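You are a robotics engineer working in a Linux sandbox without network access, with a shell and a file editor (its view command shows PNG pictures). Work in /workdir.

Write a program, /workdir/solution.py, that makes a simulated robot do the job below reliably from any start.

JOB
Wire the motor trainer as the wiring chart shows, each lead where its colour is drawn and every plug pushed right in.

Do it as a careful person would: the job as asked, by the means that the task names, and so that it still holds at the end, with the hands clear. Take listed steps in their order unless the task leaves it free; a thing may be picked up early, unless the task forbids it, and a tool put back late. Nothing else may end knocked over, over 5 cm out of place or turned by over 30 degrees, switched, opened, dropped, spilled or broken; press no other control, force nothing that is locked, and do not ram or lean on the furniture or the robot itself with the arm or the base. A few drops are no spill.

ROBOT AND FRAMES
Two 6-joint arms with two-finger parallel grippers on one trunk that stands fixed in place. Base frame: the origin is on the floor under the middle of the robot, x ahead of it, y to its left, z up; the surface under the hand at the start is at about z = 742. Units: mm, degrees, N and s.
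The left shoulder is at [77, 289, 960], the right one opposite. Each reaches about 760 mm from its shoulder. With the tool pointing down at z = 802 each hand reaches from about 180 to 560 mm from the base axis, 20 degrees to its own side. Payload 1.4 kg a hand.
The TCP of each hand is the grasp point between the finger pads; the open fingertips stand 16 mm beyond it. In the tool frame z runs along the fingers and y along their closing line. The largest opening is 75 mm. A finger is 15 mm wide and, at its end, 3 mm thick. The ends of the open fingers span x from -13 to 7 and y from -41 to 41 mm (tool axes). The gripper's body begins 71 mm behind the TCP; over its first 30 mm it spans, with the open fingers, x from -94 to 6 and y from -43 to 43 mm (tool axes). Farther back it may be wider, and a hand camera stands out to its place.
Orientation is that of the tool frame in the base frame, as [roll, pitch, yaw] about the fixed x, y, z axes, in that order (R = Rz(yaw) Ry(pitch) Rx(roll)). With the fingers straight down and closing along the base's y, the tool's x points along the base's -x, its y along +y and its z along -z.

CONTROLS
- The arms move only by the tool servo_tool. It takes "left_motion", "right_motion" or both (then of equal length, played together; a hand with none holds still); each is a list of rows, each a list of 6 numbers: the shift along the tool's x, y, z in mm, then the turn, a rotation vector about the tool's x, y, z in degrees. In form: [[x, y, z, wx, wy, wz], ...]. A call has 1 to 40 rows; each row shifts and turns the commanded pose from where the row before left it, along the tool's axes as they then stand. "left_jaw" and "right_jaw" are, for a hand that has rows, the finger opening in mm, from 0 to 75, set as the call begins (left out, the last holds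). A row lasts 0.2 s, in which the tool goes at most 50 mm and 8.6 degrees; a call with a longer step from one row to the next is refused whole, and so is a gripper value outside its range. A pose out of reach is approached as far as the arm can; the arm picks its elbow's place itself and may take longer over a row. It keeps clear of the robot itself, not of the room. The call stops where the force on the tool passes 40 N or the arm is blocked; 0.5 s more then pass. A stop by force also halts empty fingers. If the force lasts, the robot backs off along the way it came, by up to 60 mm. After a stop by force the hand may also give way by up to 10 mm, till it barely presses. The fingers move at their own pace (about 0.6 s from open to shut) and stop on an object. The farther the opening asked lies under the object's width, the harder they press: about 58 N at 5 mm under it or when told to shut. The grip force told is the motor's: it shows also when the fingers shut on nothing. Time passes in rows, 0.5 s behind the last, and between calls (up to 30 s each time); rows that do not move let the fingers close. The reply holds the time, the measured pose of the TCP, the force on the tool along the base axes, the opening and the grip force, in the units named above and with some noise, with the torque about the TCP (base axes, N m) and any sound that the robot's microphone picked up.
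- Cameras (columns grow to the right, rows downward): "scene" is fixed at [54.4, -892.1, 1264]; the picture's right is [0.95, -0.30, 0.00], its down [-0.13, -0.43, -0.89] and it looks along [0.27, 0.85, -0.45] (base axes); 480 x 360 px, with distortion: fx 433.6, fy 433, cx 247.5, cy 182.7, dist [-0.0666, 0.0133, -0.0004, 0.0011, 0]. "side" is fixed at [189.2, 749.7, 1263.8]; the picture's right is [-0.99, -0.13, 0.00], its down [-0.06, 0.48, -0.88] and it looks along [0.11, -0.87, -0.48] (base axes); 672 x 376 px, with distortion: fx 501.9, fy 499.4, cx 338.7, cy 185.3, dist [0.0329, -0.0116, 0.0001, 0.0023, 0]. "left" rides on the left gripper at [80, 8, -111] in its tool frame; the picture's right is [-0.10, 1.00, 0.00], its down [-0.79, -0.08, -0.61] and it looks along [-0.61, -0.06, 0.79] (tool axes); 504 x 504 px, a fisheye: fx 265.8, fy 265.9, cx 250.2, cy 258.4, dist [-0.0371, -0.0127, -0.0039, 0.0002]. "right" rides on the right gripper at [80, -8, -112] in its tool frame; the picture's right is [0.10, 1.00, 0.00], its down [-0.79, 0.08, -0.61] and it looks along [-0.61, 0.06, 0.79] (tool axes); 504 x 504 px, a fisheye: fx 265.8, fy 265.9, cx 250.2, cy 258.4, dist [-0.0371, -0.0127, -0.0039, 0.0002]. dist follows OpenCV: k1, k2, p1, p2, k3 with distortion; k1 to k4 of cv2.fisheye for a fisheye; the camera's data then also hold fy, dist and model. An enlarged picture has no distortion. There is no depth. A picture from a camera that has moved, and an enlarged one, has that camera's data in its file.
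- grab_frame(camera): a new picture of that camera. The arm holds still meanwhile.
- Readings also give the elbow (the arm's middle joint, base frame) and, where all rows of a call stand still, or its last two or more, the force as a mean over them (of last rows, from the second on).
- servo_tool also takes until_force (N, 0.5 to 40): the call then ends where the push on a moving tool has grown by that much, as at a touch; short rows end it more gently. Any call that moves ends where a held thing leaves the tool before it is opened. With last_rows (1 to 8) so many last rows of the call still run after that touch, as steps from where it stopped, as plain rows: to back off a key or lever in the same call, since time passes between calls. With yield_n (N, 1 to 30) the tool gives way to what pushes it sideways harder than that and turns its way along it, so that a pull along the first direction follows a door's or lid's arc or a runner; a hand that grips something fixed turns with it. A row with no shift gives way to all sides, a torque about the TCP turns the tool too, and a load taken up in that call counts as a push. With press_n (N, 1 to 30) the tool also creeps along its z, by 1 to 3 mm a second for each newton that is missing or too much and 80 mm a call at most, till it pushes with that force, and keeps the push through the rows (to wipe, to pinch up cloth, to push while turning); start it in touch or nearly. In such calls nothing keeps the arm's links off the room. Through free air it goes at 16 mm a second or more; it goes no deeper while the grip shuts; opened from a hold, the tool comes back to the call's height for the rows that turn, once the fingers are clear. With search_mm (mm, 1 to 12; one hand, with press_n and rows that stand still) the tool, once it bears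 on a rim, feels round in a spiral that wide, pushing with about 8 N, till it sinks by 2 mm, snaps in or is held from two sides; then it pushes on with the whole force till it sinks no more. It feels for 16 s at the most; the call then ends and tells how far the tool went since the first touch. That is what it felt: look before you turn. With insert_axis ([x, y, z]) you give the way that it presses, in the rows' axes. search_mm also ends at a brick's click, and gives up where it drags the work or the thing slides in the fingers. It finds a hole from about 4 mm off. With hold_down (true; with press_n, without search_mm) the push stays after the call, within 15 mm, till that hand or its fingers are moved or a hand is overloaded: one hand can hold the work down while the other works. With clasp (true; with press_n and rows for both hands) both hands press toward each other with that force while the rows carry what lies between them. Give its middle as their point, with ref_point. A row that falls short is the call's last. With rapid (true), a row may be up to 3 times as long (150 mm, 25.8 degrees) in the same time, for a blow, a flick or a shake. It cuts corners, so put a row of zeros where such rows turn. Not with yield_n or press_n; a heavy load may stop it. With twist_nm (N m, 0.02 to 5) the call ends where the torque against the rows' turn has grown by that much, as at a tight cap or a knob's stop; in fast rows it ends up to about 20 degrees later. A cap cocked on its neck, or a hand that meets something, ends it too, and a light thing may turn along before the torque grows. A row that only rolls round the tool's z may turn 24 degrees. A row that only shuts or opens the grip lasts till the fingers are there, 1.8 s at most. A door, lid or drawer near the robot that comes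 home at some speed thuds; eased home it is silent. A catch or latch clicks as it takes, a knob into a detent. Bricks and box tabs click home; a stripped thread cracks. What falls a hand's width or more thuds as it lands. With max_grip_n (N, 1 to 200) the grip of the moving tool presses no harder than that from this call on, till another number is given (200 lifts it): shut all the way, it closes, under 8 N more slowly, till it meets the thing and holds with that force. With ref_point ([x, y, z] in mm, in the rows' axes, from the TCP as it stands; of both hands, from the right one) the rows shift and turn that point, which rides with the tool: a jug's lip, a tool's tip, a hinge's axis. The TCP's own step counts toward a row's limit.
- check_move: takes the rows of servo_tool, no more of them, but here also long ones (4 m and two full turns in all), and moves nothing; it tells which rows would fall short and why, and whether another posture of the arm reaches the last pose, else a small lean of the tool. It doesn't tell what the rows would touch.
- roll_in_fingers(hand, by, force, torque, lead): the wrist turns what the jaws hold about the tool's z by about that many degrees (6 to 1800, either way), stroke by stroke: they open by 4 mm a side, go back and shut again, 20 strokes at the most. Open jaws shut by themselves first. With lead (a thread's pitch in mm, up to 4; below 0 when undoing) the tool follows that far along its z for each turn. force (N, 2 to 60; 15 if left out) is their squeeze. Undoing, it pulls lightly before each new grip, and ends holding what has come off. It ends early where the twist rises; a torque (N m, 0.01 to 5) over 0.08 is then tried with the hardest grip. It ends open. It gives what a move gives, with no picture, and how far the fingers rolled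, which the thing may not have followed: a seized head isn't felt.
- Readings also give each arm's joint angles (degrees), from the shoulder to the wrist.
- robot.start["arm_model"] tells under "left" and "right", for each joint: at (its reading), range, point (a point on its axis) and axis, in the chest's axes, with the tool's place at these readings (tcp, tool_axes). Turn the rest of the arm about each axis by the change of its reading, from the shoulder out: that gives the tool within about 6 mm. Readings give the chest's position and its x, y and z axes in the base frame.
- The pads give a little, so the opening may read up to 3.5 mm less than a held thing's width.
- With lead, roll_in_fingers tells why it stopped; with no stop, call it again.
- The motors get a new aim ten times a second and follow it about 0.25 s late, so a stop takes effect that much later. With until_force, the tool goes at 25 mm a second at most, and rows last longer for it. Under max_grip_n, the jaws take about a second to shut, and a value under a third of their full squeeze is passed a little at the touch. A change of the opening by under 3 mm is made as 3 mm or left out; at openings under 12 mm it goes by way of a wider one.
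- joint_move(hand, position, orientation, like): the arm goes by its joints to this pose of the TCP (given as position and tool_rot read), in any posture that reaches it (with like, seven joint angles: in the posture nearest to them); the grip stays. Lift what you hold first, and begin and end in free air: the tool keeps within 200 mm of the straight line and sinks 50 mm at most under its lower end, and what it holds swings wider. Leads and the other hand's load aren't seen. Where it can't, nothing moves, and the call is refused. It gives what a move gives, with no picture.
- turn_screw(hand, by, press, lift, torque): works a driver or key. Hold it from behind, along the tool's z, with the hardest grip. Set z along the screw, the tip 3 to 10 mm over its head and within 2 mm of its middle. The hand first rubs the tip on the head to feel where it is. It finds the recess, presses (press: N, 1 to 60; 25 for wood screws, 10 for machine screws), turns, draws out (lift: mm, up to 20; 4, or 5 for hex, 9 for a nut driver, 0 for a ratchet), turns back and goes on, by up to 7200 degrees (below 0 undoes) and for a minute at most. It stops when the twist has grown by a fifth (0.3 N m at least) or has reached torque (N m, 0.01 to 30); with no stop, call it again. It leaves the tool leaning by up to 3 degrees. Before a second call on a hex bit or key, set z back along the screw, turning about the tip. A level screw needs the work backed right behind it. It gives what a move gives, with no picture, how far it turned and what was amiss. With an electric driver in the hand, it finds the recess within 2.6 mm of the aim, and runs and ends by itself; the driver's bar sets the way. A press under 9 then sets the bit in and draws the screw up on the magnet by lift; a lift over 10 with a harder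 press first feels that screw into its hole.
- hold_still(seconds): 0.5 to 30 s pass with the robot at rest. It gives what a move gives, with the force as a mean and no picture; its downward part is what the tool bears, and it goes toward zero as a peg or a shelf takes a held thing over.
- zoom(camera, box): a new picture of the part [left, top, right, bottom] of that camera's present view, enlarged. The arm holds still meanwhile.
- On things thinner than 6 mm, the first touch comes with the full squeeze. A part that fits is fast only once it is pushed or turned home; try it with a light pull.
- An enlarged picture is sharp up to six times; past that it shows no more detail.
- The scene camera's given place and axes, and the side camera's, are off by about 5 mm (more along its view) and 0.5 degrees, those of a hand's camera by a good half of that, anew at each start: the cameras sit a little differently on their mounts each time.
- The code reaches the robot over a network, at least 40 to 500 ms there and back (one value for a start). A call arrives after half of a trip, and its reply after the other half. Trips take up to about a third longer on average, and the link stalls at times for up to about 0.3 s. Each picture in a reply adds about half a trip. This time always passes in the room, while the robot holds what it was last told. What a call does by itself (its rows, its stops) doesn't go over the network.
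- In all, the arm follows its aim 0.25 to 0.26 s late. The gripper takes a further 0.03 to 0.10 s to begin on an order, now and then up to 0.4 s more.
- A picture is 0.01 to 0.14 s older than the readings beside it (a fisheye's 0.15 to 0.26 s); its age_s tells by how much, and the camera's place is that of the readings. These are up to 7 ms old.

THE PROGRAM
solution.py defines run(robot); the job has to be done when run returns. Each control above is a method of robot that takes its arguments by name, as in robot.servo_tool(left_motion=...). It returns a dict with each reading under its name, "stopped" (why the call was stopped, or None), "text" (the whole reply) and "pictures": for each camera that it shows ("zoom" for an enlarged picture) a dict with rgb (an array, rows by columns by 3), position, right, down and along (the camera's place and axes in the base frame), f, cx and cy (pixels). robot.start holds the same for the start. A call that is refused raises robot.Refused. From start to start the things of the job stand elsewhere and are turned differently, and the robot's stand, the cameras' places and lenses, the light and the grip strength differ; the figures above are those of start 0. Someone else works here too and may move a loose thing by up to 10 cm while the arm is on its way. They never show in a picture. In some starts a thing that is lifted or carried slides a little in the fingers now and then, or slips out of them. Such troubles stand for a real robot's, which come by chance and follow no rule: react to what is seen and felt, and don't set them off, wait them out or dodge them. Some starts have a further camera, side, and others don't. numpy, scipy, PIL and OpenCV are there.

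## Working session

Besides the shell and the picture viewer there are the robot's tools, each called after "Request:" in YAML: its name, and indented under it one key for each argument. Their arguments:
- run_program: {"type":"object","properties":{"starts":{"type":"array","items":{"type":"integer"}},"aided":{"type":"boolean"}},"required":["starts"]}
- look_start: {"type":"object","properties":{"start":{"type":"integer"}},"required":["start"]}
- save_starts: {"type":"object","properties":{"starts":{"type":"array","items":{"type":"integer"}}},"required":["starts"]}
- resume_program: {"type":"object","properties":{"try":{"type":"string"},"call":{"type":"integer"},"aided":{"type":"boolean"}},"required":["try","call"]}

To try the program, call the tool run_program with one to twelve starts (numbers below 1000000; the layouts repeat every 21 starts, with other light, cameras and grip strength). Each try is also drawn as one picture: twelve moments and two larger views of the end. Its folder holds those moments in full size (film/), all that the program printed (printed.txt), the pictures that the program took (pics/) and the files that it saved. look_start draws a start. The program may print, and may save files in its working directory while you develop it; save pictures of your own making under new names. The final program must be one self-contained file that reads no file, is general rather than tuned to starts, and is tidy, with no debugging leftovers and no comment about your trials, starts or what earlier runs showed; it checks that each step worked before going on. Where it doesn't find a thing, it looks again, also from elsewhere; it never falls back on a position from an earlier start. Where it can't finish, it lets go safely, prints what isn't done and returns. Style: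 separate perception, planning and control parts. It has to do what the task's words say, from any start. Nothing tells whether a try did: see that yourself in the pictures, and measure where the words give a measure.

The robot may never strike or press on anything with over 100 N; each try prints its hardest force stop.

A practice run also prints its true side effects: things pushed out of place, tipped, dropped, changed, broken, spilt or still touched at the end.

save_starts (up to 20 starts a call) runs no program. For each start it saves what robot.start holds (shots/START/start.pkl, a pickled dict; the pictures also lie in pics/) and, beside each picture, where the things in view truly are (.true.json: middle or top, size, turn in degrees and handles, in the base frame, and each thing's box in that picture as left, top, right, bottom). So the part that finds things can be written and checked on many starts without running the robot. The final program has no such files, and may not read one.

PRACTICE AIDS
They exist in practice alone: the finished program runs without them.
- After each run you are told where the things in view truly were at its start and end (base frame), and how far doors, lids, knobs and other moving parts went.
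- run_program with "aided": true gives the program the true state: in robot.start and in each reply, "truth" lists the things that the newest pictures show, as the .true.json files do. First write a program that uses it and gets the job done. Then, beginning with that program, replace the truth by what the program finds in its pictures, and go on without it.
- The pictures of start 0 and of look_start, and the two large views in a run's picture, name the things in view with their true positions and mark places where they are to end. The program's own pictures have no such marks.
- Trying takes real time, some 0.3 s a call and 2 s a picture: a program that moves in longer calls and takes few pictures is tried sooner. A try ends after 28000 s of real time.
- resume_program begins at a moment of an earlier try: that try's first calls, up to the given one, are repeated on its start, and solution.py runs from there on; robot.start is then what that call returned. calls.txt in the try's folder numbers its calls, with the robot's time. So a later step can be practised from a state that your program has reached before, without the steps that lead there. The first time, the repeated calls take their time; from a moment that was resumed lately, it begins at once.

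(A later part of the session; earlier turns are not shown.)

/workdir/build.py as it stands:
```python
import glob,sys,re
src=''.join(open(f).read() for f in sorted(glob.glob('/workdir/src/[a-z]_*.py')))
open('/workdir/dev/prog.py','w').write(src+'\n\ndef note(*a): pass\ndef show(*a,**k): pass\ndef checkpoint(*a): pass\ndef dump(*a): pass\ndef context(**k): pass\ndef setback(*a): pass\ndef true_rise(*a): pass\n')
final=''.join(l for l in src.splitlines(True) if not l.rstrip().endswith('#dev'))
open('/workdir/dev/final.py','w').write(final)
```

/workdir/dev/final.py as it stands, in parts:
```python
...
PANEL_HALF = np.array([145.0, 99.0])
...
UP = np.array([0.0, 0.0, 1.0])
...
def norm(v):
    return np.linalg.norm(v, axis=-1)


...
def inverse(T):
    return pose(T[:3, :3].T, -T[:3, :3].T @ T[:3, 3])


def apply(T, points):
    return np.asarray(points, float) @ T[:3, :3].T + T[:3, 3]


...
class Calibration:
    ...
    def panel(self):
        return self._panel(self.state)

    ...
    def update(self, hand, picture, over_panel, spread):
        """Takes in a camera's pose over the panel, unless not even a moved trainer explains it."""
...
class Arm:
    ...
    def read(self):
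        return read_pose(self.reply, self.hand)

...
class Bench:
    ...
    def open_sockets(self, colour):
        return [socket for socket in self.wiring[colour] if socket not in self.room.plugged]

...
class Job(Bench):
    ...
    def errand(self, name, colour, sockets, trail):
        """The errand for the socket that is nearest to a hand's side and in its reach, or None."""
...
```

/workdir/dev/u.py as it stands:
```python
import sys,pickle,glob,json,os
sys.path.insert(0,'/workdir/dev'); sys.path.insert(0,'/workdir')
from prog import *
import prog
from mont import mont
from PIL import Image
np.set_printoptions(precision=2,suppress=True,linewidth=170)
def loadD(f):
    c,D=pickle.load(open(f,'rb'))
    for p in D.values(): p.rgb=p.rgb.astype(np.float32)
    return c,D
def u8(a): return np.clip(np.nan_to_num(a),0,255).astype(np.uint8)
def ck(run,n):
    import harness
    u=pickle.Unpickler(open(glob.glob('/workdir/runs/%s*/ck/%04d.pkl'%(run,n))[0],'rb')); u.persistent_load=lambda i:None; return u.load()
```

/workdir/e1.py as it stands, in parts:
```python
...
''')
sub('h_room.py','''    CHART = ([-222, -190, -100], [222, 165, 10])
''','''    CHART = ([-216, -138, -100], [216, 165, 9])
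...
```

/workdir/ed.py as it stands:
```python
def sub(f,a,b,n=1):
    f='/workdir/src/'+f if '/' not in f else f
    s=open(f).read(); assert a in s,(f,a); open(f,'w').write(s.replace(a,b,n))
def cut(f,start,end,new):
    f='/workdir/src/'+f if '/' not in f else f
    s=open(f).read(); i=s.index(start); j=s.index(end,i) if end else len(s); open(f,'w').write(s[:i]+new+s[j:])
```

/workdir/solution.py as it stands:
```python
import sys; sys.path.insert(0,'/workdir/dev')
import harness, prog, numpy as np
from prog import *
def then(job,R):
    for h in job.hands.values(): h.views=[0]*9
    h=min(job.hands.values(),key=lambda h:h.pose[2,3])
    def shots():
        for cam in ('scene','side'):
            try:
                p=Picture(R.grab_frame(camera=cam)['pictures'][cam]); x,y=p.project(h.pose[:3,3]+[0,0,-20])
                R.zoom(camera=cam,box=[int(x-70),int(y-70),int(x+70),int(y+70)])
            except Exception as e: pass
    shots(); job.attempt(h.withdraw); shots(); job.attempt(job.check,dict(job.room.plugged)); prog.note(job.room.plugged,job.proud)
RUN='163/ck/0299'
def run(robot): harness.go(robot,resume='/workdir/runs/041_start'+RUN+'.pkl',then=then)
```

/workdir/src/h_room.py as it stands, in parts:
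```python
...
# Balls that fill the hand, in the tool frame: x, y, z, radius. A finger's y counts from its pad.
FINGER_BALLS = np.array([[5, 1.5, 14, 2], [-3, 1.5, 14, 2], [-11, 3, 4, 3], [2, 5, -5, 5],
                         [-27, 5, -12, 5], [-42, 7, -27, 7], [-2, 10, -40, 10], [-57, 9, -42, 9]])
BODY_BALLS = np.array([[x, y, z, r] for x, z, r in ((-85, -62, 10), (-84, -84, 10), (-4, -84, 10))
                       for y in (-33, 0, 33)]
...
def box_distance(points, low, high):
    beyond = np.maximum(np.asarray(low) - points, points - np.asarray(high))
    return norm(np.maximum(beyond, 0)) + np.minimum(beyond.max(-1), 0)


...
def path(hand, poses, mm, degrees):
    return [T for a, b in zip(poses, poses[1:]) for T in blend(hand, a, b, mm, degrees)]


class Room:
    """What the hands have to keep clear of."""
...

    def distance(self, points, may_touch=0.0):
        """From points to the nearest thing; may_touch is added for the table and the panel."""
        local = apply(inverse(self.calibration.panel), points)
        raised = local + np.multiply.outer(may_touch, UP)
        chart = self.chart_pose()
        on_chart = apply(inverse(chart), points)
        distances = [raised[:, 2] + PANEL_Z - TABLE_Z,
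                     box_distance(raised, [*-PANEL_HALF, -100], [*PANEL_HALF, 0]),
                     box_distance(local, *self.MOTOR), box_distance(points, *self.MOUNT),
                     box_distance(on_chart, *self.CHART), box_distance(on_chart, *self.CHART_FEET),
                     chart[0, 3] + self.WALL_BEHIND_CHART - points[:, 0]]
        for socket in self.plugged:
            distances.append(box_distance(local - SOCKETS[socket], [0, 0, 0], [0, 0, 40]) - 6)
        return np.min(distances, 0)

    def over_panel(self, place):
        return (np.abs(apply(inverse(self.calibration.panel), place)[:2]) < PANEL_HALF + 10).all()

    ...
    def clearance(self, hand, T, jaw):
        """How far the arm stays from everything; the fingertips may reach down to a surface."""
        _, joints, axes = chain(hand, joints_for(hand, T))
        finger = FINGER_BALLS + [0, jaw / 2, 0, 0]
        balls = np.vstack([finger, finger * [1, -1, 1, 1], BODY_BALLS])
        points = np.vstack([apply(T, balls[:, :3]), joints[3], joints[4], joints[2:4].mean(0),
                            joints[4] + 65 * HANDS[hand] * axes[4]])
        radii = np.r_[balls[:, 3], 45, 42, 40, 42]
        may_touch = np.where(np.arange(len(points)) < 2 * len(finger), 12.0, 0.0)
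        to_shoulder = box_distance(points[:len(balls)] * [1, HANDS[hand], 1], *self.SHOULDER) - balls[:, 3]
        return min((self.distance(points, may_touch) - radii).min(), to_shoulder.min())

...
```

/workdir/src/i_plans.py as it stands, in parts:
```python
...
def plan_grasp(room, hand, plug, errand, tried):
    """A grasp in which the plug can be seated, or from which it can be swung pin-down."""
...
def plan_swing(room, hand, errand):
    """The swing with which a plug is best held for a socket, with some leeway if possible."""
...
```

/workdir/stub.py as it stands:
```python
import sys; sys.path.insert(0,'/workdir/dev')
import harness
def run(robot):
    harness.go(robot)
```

View /workdir/v/a.png

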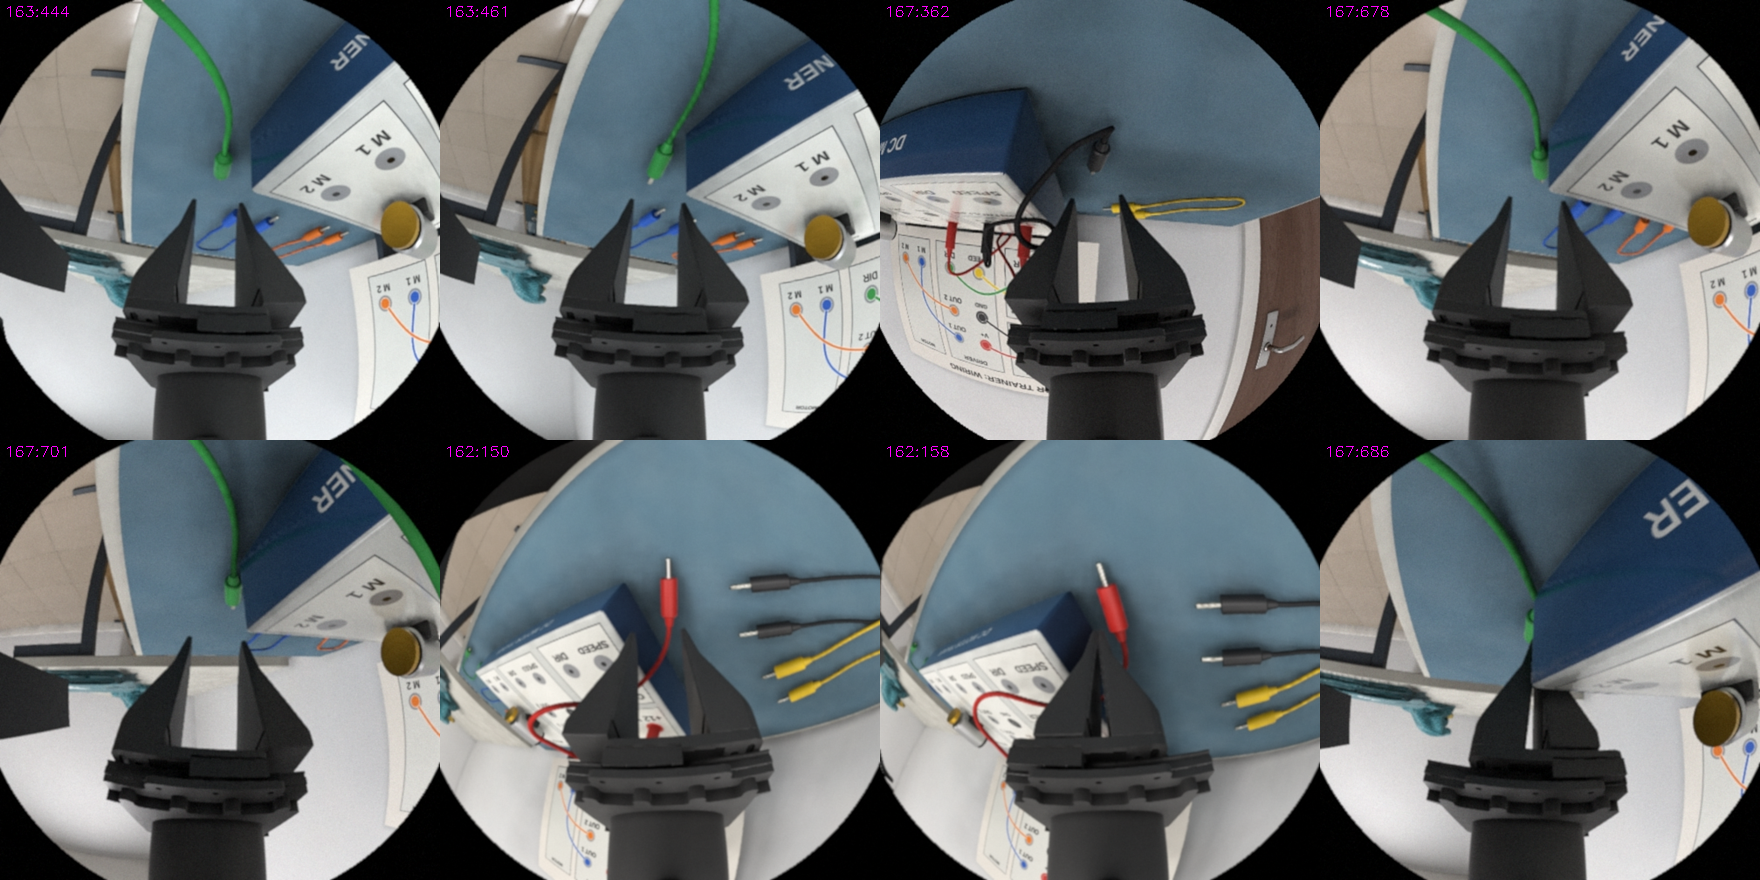

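```bash
cd /workdir && sed -n 1,250p src/i_plans.py
```

```text
# ---------------------------------------------------------------------------------------------
# Planning: views, grasps, pivots and insertions
# ---------------------------------------------------------------------------------------------

GRASP_JAW, HOLD_JAW, RELEASE_JAW = 28.0, 12.0, 26.0
LEAD_REACH = 195.0   # the farthest that a held plug is taken from its lead's other socket
CARRYING_HEIGHT = PANEL_Z + 100  # any higher, and a lead's loose end is dragged up against the trainer
PIVOT_DEPTH = 18.0   # of the pin's tip under the wall's top edge
PIVOT_SLANT = 18.0   # of the plug at the wall, with only its pin touching
PIVOT_LOSS = {1: 7.0, -1: 10.0}  # of a swing that is raised or lowered, as the pads spring back
SEATING_SWINGS = (5.0, 45.0)
SWING_COSTS = {-72: 4.5, -50: 1, -42: 1, -20: 4, 50: 4, 68: 3.5, 80: 2.5, 88: 2.5, 96: 4.5}


@dataclass
class Errand:
    """One plug's way into a socket.

    tether is the place of its lead's other plug once that is seated, trail a place toward which
    its cable trails, swing the way in which it is best held, and retries how often it has failed
    to go home.
    """
    colour: str
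    socket: int
    tether: np.ndarray
    trail: np.ndarray
    swing: float = None
    retries: int = 0

    def sidestep(self, facing):
        """Where the plug comes down. A retry begins beside the socket, to pass a cable that arches over it."""
        return 20.0 * bool(self.retries) * heading(facing + (270, 0, 90, 180)[self.retries % 4])


def cheapest(options, is_possible):
    """The first possible plan of (cost, plan) pairs, by rising cost."""
    return next((plan for _, plan in sorted(options, key=lambda o: o[0]) if is_possible(plan)), None)


def outward(hand, place):
    return azimuth(place - shoulder(hand))


def plan_view(room, hand, target, facing=None, steepness=22, distance=280):
    """A pose that sees a target about as asked, or as near to that as the room allows."""
    facing = outward(hand, target) if facing is None else facing
    options = [(abs(turn) / 30 + abs(lean) / 10 + farther / 50,
                viewpoint(room.calibration, hand, target, facing + turn, steepness + lean, distance + farther))
               for turn in (0, -30, 30, -60, 60, -90, 90) for lean in (0, -10, -20, -30, 10, 20, 30)
               for farther in (0, 40, 80)]

    def over_cables(T):
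        near = any(norm(T[:2, 3] - room.socket(socket)[:2]) < 150 for socket in room.plugged)
        return T[2, 3] > PANEL_Z + (145 if near else 70)

    return cheapest(options, lambda T: over_cables(T) and room.reaches(hand, T, 6) and room.clearance(hand, T, 75) > 22)


@dataclass
class Grasp:
    """The tool's pose and opening round a plug, the swing with which it will be held, and the room it asks for."""
    pose: np.ndarray
    jaw: float
    swing: float
    margin: float
    cost: float

    @property
    def hover(self):
        return shifted(self.pose, 35 * UP)


@dataclass
class Pick:
    """Which hand takes which plug, how and where to."""
    hand: str
    plug: np.ndarray
    grasp: Grasp
    errand: Errand
    cost: float


def grasps_of(plug, tried):
    """Grasps across a plug's rear half; the shutting fingers square a plug that lies askew."""
    tried = [T for T in tried if norm(T[:3, 3] - plug[:3, 3]) < 35]
    slope = max(0.0, -plug[2, 2] - 0.1)  # a rear end that its cable holds up sinks under the hand
    for turn, tilt, spin in itertools.product(np.arange(0, 360, 7.5), range(42, -25, -6), range(-21, 22, 7)):
        R = rot_z(azimuth(plug[:3, 2]) + turn) @ rot_x(spin) @ rot_y(180 - tilt)
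        axis = plug[:3, 2] @ R
        askew = abs(axis[1])
        if askew < 0.8:
            behind = PINCH_BEHIND_MIDDLE - 1 + min(3.0, 2.5 * (axis[0] > 0) + 4 * max(0.0, slope - 0.1))
            place = apply(plug, [0, 0, 10 * askew - behind]) + UP * (9 * abs(sin(spin)) - min(2.0, 12 * slope))
            cost = (askew * 5) ** 2 + (spin / 9) ** 2 + abs(tilt - 30) / 100 + max(0, -tilt) / 8
            cost += sum(max(0, 4 - 8 * np.linalg.norm(R - T[:3, :3])) for T in tried)
            for narrower, margin, risk in ((0, 4.0, 0), (7, 4.0, 2.3), (7, 0.5, 9)):
                yield Grasp(pose(R, place - R @ PINCH), GRASP_JAW - narrower + 22 * askew,
                            atan2(axis[0], axis[2]), margin, cost + risk)


def can_grasp(room, hand, grasp):
    return all(room.clearance(hand, T, grasp.jaw) > grasp.margin and room.reaches(hand, T)
               for T in (grasp.pose, grasp.hover))


def plan_grasp(room, hand, plug, errand, tried):
    """A grasp in which the plug can be seated, or from which it can be swung pin-down."""

    @functools.cache
    def leads_on(swing):
        return bool(plan_facing(room, hand, errand, held_plug(swing)) is not None
                    or plan_pivot(room, hand, plug, held_plug(swing), errand))

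    grasps = [grasp for grasp in grasps_of(plug, tried) if min(SWING_COSTS) < grasp.swing < max(SWING_COSTS)]
    for grasp in grasps:
        grasp.cost += np.interp(grasp.swing, list(SWING_COSTS), list(SWING_COSTS.values()))
    return cheapest([(grasp.cost, grasp) for grasp in grasps],
                    lambda grasp: can_grasp(room, hand, grasp) and leads_on(4 * round(grasp.swing / 4)))


def crowding(room, T, camera, target):
    """A cost for standing plugs and their cables being near the hand or in its line of sight."""
    if not room.plugged:
        return 0.0
    local = inverse(room.calibration.panel) @ T
    posts = np.array([SOCKETS[s] + z * UP for s in room.plugged for z in (10, 30, 50, 70)])
    eye, target = apply(local, camera[:3, 3]), apply(inverse(room.calibration.panel), target)
    sight = target + np.linspace(0, 0.8, 16)[:, None] * (eye - target)
    balls = np.vstack([FINGER_BALLS, BODY_BALLS])
    near = (norm(apply(local, balls[:, :3])[:, None] - posts) - balls[:, 3:]).min()
    return max(0.0, 22 - norm(sight[:, None] - posts).min()) / 4 + max(0.0, 32 - near) / 8


def seating_pose(room, socket, facing, plug):
    """The tool's pose that holds a plug upright and home in a socket."""
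    home = apply(room.calibration.panel, standing_plug(socket)[:3, 3])
    return pose(rot_z(facing) @ rot_y(180), home) @ inverse(plug)


def can_seat(room, hand, socket, facing, plug):
    T = seating_pose(room, socket, facing, plug)
    return all(room.clearance(hand, U, RELEASE_JAW) > 5 and room.reaches(hand, U)
               for U in (T, shifted(T, 45 * UP)))


def seating_options(room, hand, errand, plug):
    """(cost, facing) pairs. The wrist should bear the push, and the cable not hide the plug."""
    place = room.socket(errand.socket)
    for facing in outward(hand, place) + np.arange(-100, 101, 10):
        T = seating_pose(room, errand.socket, facing, plug)
        q = joints_for(hand, T)
        give = joint_give(hand, q, apply(plug, TIP), -25 * UP)
        aside = abs(wrap(facing - azimuth(place - errand.trail)))
        yield (norm(give[3:]) / 6 + max(0, 15 - joint_margin(q)) / 3 + max(0, 15 - joint_margin(q + give)) / 3
               + crowding(room, T, room.calibration.mount[hand], place)
               + max(0, 45 - aside) / 12 + max(0, aside - 80) / 40), facing


def plan_facing(room, hand, errand, plug, tried=()):
    """The best way to face while a held plug is seated, away from the ways already tried."""
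    if not SEATING_SWINGS[0] < swing_of(plug) < SEATING_SWINGS[1]:
        return None
    options = [(cost + sum(max(0, 30 - abs(facing - other)) / 5 for other in tried), facing)
               for cost, facing in seating_options(room, hand, errand, plug)]
    return cheapest(options, lambda facing: can_seat(room, hand, errand.socket, facing, plug))


def plan_swing(room, hand, errand):
    """The swing with which a plug is best held for a socket, with some leeway if possible."""
    options = [(cost + abs(swing - 20) / 8 + (6 - leeway), (facing, swing, leeway))
               for swing in range(12, 41, 4) for cost, facing in seating_options(room, hand, errand, held_plug(swing))
               for leeway in (6, 3, 0)]
    plan = cheapest(options, lambda p: all(can_seat(room, hand, errand.socket, p[0], held_plug(p[1] + off))
                                           for off in (-p[2], p[2] / 2)))
    return None if plan is None else plan[1]


def push_direction(hand, T, plug):
    """Straight down, or leant as little as the soft wrist needs to bear the push."""
    q, tip = joints_for(hand, T), apply(plug, TIP)
    return min((lean * heading(a) - UP for lean in (0, 0.1, 0.2) for a in range(0, 360, 30)),
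               key=lambda push: max(7, *np.abs(joint_give(hand, q, tip, 20 * push)[3:])) + 5 * norm(push[:2]))


@dataclass
class Pivot:
    """Poses that lead up to a wall, press the pin on it while the hand tilts, and back off."""
    inward: np.ndarray
    near: list
    along: list
    away: np.ndarray


def pivot_at(wall, inward, plug, wanted):
    """The hand faces the wall to raise a plug's swing, and backs against it to lower it."""
    swing, lever = swing_of(plug), norm(apply(plug, TIP) - PINCH)
    sense = 1 if wanted > swing else -1

    def at(slant, tilt, back=0.0):
        pinch = wall - heading(inward) * (lever * sin(slant) + 2 + back) + UP * lever * cos(slant)
        return hand_pose(pinch, inward + 90 - 90 * sense, tilt, 0, PINCH)

    last = wanted + sense * (PIVOT_SLANT + PIVOT_LOSS[sense])
    slant = min(np.clip(abs(swing - 6) - 18, 42, 54), abs(last - swing))
    first = swing + sense * slant
    return Pivot(heading(inward), [shifted(at(slant, first, 18), 25 * UP), at(slant, first, 5)],
                 [at(PIVOT_SLANT, tilt) for tilt in np.linspace(first, last, 4)],
                 shifted(at(PIVOT_SLANT, last, 14), 12 * UP))


def plan_pivot(room, hand, start, plug, errand):
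    """The poses for a pivot at the handiest free stretch of the trainer's walls."""
    panel, (half_x, half_y) = room.calibration.panel, PANEL_HALF
    sites = [([side * half_x, y], [-side, 0]) for side in (-1, 1) for y in range(-80, 81, 10)]
    sites += [([x, -half_y], [0, 1]) for x in range(-125, 126, 25)]
    options = []
    for (spot, inward), skew in itertools.product(sites, (0, -12, 12, -24, 24)):
        wall = apply(panel, [*spot, -PIVOT_DEPTH])
        span = 0 if errand.tether is None else norm(wall - errand.tether)
        if span < LEAD_REACH:
            pivot = pivot_at(wall, azimuth(panel[:3, :2] @ inward) + skew, plug, errand.swing)
            near = min([norm(SOCKETS[s, :2] - spot) for s in room.plugged], default=60)
            turn = wrap(azimuth(pivot.away[:3, 1]) - azimuth(start[:3, 1]))
            way = norm(wall - start[:3, 3]) + norm(wall - room.socket(errand.socket))
            options.append((way / 60 + abs(skew) / 8 + max(0, 60 - near) / 8 + abs(turn) / 45
                            + 3 * inward[1] + max(0, span - 120) / 25, pivot))
    return cheapest(options, lambda pivot: all(
        room.clearance(hand, T, HOLD_JAW) > 5 and room.reaches(hand, T, 6)
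        for T in (pivot.along[0], pivot.along[-1], *pivot.near, pivot.away)))


def laying_pose(R, plug, place):
    """The tool's pose, turned as R, that sets a held plug down on a place."""
    T = pose(R, place - R @ PINCH)
    lowest = min(apply(T @ plug, TIP)[2] - 2, *apply(T, [[7, 0, 16], [-5, 0, 16]])[:, 2])
    return shifted(T, (place[2] + 1 - lowest) * UP)


def open_places(room, hand, others):
    """(cost, place) pairs for laying a plug down on a hand's side, apart from other plugs."""
    for x, y in itertools.product((200, 230, 260, 290), range(-90, 91, 30)):
        place = apply(room.calibration.panel, [-HANDS[hand] * x, y, TABLE_Z - PANEL_Z])
        near = min([norm(other[:3, 3] - place) for other in others], default=70)
        yield max(0, 70 - near) / 12 + max(0, 130 - room.elbow_room(place)) / 15 + abs(place[0] - 370) / 100, place


def plan_shift(room, hand, plug, tether, others, tried):
    """A grasp and a laying pose that take a plug from a tight spot out into the open."""
```

```bash
cd /workdir && cat > /tmp/e4.py <<'E'
from ed import *
cut('h_room.py','FINGER_BALLS = ','BODY_BALLS = ','''FINGER_BALLS = np.array([[x, r, 14 - back, r] for back, r in zip(range(0, 71, 10), np.linspace(2, 11.8, 8))
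                         for x in np.linspace(7 - r, r - 5 - 1.1 * back, 2 + back // 14)])
''')
sub('h_room.py','''    def distance(self, points, may_touch=0.0):
        """From points to the nearest thing; may_touch is added for the table and the panel."""
        local = apply(inverse(self.calibration.panel), points)
        raised = local + np.multiply.outer(may_touch, UP)
''','''    def distance(self, points, may_touch=0.0, on_panel=False):
        """From points to the nearest thing; may_touch is added for the surface that is worked on."""
        local = apply(inverse(self.calibration.panel), points)
        raised = local + np.multiply.outer(may_touch, UP)
''')
sub('h_room.py','''box_distance(raised, [*-PANEL_HALF''','''box_distance(raised if on_panel else local, [*-PANEL_HALF''')
sub('h_room.py','''        return min((self.distance(points, may_touch) - radii).min(), to_shoulder.min())''','''        return min((self.distance(points, may_touch, self.over_panel(T[:3, 3])) - radii).min(), to_shoulder.min())''')
E
PYTHONPATH=/workdir python3 /tmp/e4.py && python3 build.py && cd dev && cat > t84.py <<'E'
from u import *
import re, prog041 as old, time
rows=[]
for d in sorted(glob.glob('/workdir/runs/04[01]_start*')):
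    L=open(d+'/log.txt').read().split('\n'); cks=sorted(int(f[:4]) for f in os.listdir(d+'/ck'))
    for i,l in enumerate(L):
        m=re.match(r'\s*(\d+)\s+grasp (\w+) .* jaw ([\d.]+)',l)
        if not m: continue
        dn=next((x for x in L[i+1:i+60] if ' down ' in x or 'SETBACK' in x),'')
        if ' down ' not in dn: continue
        v=[float(x) for x in re.findall(r'-?\d+\.\d*',dn)]
        n=min(c for c in cks if c>int(dn.split()[0])); j=ck(os.path.basename(d),n)
        if not j.grasps: continue
        T=j.grasps[-1]; ro=old.Room(j.calibration); ro.__dict__.update(j.room.__dict__)
        rows.append((d[-3:],int(m[1]),round(ro.clearance(m[2],T,float(m[3])),1),round(j.room.clearance(m[2],T,float(m[3])),1),v[2],v[5]))
for r in rows:
    if r[3]<4 or r[4]>3.5 or r[5]>9: print(r)
print(len(rows)); t=time.time(); [j.room.clearance('left',T,30) for _ in range(200)]; t1=time.time(); [ro.clearance('left',T,30) for _ in range(200)]; print((t1-t)/200,(time.time()-t1)/200)
E
python3 t84.py
```

```text
Traceback (most recent call last):
  File "/workdir/dev/t84.py", line 12, in <module>
    n=min(c for c in cks if c>int(dn.split()[0])); j=ck(os.path.basename(d),n)
ValueError: min() iterable argument is empty
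```

```bash
cd /workdir/dev && sed -i "s/        n=min(c for c in cks if c>int(dn.split()\[0\])); j=/        n=min([c for c in cks if c>int(dn.split()[0])],default=cks[-1]); j=/" t84.py && python3 t84.py
```

```text
('159', 580, 5.3, 3.2, -0.3, 10.4)
('159', 670, 5.4, -1.5, -1.8, 1.0)
('160', 830, 6.8, 0.5, 3.0, 3.7)
('161', 192, 4.1, 0.9, 0.3, 3.8)
('161', 506, 5.3, 2.3, -0.3, 1.5)
('162', 148, 4.2, -0.8, 7.5, 12.9)
('162', 165, 4.7, 1.7, -2.5, 3.0)
('162', 563, 3.4, 2.3, -3.0, 0.3)
('162', 883, 4.4, -5.8, 1.5, 7.4)
('162', 1071, 5.0, 3.7, -1.4, 1.8)
('163', 442, 8.2, -5.5, 8.1, 14.2)
('163', 459, 4.1, -7.0, 11.7, 23.2)
('163', 657, 4.0, -0.4, -0.8, 2.5)
('164', 348, 4.2, 2.3, -1.7, 1.0)
('164', 365, 5.0, 1.7, -2.8, 1.5)
('164', 492, 4.0, -1.0, -1.6, 0.4)
('164', 851, 8.4, 0.7, 6.3, 7.5)
('165', 124, 9.5, 2.1, 0.2, 3.4)
('165', 178, 6.4, -4.1, -2.1, 1.4)
('165', 370, 4.3, -3.2, 0.1, 1.5)
('165', 659, 4.7, 3.2, -2.1, 0.3)
('166', 38, 4.1, 4.1, -0.8, 10.0)
('166', 134, 9.6, 9.6, 1.1, 9.3)
('166', 519, 4.3, 3.7, -1.8, 0.6)
('167', 215, 4.3, 3.0, 0.6, 4.0)
('167', 360, 7.9, 4.8, 4.6, 10.9)
('167', 676, 4.1, -7.1, 7.8, 21.5)
('167', 693, 5.3, -9.1, 10.6, 21.5)
('167', 756, 6.6, -3.7, 1.0, 4.7)
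('167', 897, 4.0, -1.1, -0.2, 3.4)
('167', 946, 6.6, -1.2, -1.9, 1.3)
('167', 991, 4.4, 0.8, -0.0, 3.6)
('174', 189, 5.0, 3.8, -1.9, 0.5)
('174', 275, 5.3, -0.6, -2.4, 0.5)
('177', 213, 5.2, -1.4, 2.2, 3.7)
('177', 403, 4.6, 3.9, -3.4, 1.0)
('177', 593, 4.0, 1.5, 2.1, 3.4)
('178', 360, 4.8, -2.4, -2.5, 0.8)
('178', 493, 4.8, -1.6, 2.4, 2.1)
171
0.00045252084732055664 0.00037084221839904784
```

```bash
cd /workdir && sed -i 's/((0, 4.0, 0), (7, 4.0, 2.3), (7, 0.5, 9))/((0, 2.5, 0), (7, 2.5, 2.3), (7, -1.0, 7))/' src/i_plans.py && python3 build.py && cd dev && cat > t85.py <<'E'
from u import *
import re, prog041 as old, time
rows=[]; t0=time.time()
for d in sorted(glob.glob('/workdir/runs/041_start*')):
    L=open(d+'/log.txt').read().split('\n'); cks=sorted(int(f[:4]) for f in os.listdir(d+'/ck')); colour=None
    for i,l in enumerate(L):
        m=re.match(r'\s*(\d+) == plug (\w+)',l)
        if m: colour=m[2]; n0=int(m[1])
        m=re.match(r'\s*(\d+)\s+grasp (\w+) .* jaw ([\d.]+) .* cost ([\d.]+)',l)
        if not m: continue
        nn=[c for c in cks if c>int(m[1])]
        if not nn: continue
        j=ck(os.path.basename(d),nn[0])
        if not j.grasps or not j.last_seen[colour]: continue
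        T=j.grasps[-1]; j.grasps=j.grasps[:-1]
        if not j.open_sockets(colour): continue
        plug=min(j.last_seen[colour],key=lambda p:norm(p[:3,3]-T[:3,3]))
        c=j.room.clearance(m[2],T,float(m[3]))
        e=j.errand(m[2],colour,j.open_sockets(colour),apply(plug,[0,0,-60]))
        ro=old.Room(j.calibration); ro.__dict__.update(j.room.__dict__)
        so=e and old.plan_swing(ro,m[2],e)
        if e is None or so!=e.swing: print(d[-3:],m[1],'swing',so,e and e.swing)
        if c<2.5 and e:
            g=plan_grasp(j.room,m[2],plug,e,j.grasps)
            print(d[-3:],m[1],colour,round(c,1),'cost',m[4],'->',g and (round(g.cost,1),round(g.swing),round(g.jaw)),flush=True)
print(time.time()-t0)
E
python3 t85.py
```

```text
159 670 orange -1.5 cost 9.08 -> (11.0, 94, 37)
160 830 orange 0.5 cost 2.15 -> (13.1, -42, 34)
161 122 swing 16 20
161 192 black 0.9 cost 7.29 -> (7.6, 90, 34)
161 506 green 2.3 cost 3.08 -> (3.3, 87, 29)
162 148 red -0.8 cost 5.22 -> (7.0, 93, 32)
162 165 red 1.7 cost 7.01 -> (7.3, 90, 32)
162 563 black 2.3 cost 10.96 -> (11.0, -5, 37)
162 883 green -5.8 cost 5.32 -> (6.4, 74, 35)
162 1029 swing 12 16
163 442 green -5.5 cost 1.0 -> (2.4, -58, 28)
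163 459 green -7.0 cost 3.51 -> (4.4, -68, 31)
163 657 orange -0.4 cost 3.24 -> (3.5, -48, 28)
164 348 green 2.3 cost 6.01 -> (7.0, 86, 34)
164 365 green 1.7 cost 2.62 -> (3.2, 83, 28)
164 492 green -1.0 cost 1.78 -> (3.5, -29, 29)
164 851 blue 0.7 cost 2.48 -> (2.7, -42, 28)
165 124 black 2.1 cost 1.06 -> (1.7, -49, 28)
165 178 black -4.1 cost 3.23 -> (4.6, 94, 31)
165 370 green -3.2 cost 7.26 -> (10.1, 96, 30)
166 476 swing 20 16
167 474 swing 24 28
167 676 swing 12 20
167 676 green -7.1 cost 1.41 -> (4.2, -67, 31)
167 693 swing 12 20
167 693 green -9.1 cost 3.04 -> (5.6, -60, 33)
167 756 swing 12 20
167 756 green -3.7 cost 2.76 -> (4.0, -62, 31)
167 810 swing 12 20
167 897 blue -1.1 cost 2.57 -> (3.6, -60, 30)
167 946 orange -1.2 cost 8.64 -> (9.4, -63, 27)
167 991 orange 0.8 cost 3.56 -> (6.4, -42, 38)
174 275 black -0.6 cost 3.32 -> (4.6, 89, 33)
177 154 swing 32 28
177 213 black -1.4 cost 1.12 -> (1.8, -47, 29)
177 593 orange 1.5 cost 1.71 -> (3.5, -45, 29)
178 360 green -2.4 cost 5.19 -> (6.5, 94, 29)
178 493 orange -1.6 cost 7.81 -> (12.8, -65, 21)
33.573397159576416
```

```bash
cd /workdir && cp stub.py solution.py && cp dev/prog.py dev/prog048.py && python3 dev/lint.py dev/final.py | tail -3
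```

```text
unused members []
unknown attrs {'fun', 'x', 'jac'}
long [741, 908, 954, 1162, 1277, 1378, 1379, 1588, 1692, 1737, 1783, 1810, 1889, 1957, 2193] lines 2224
```

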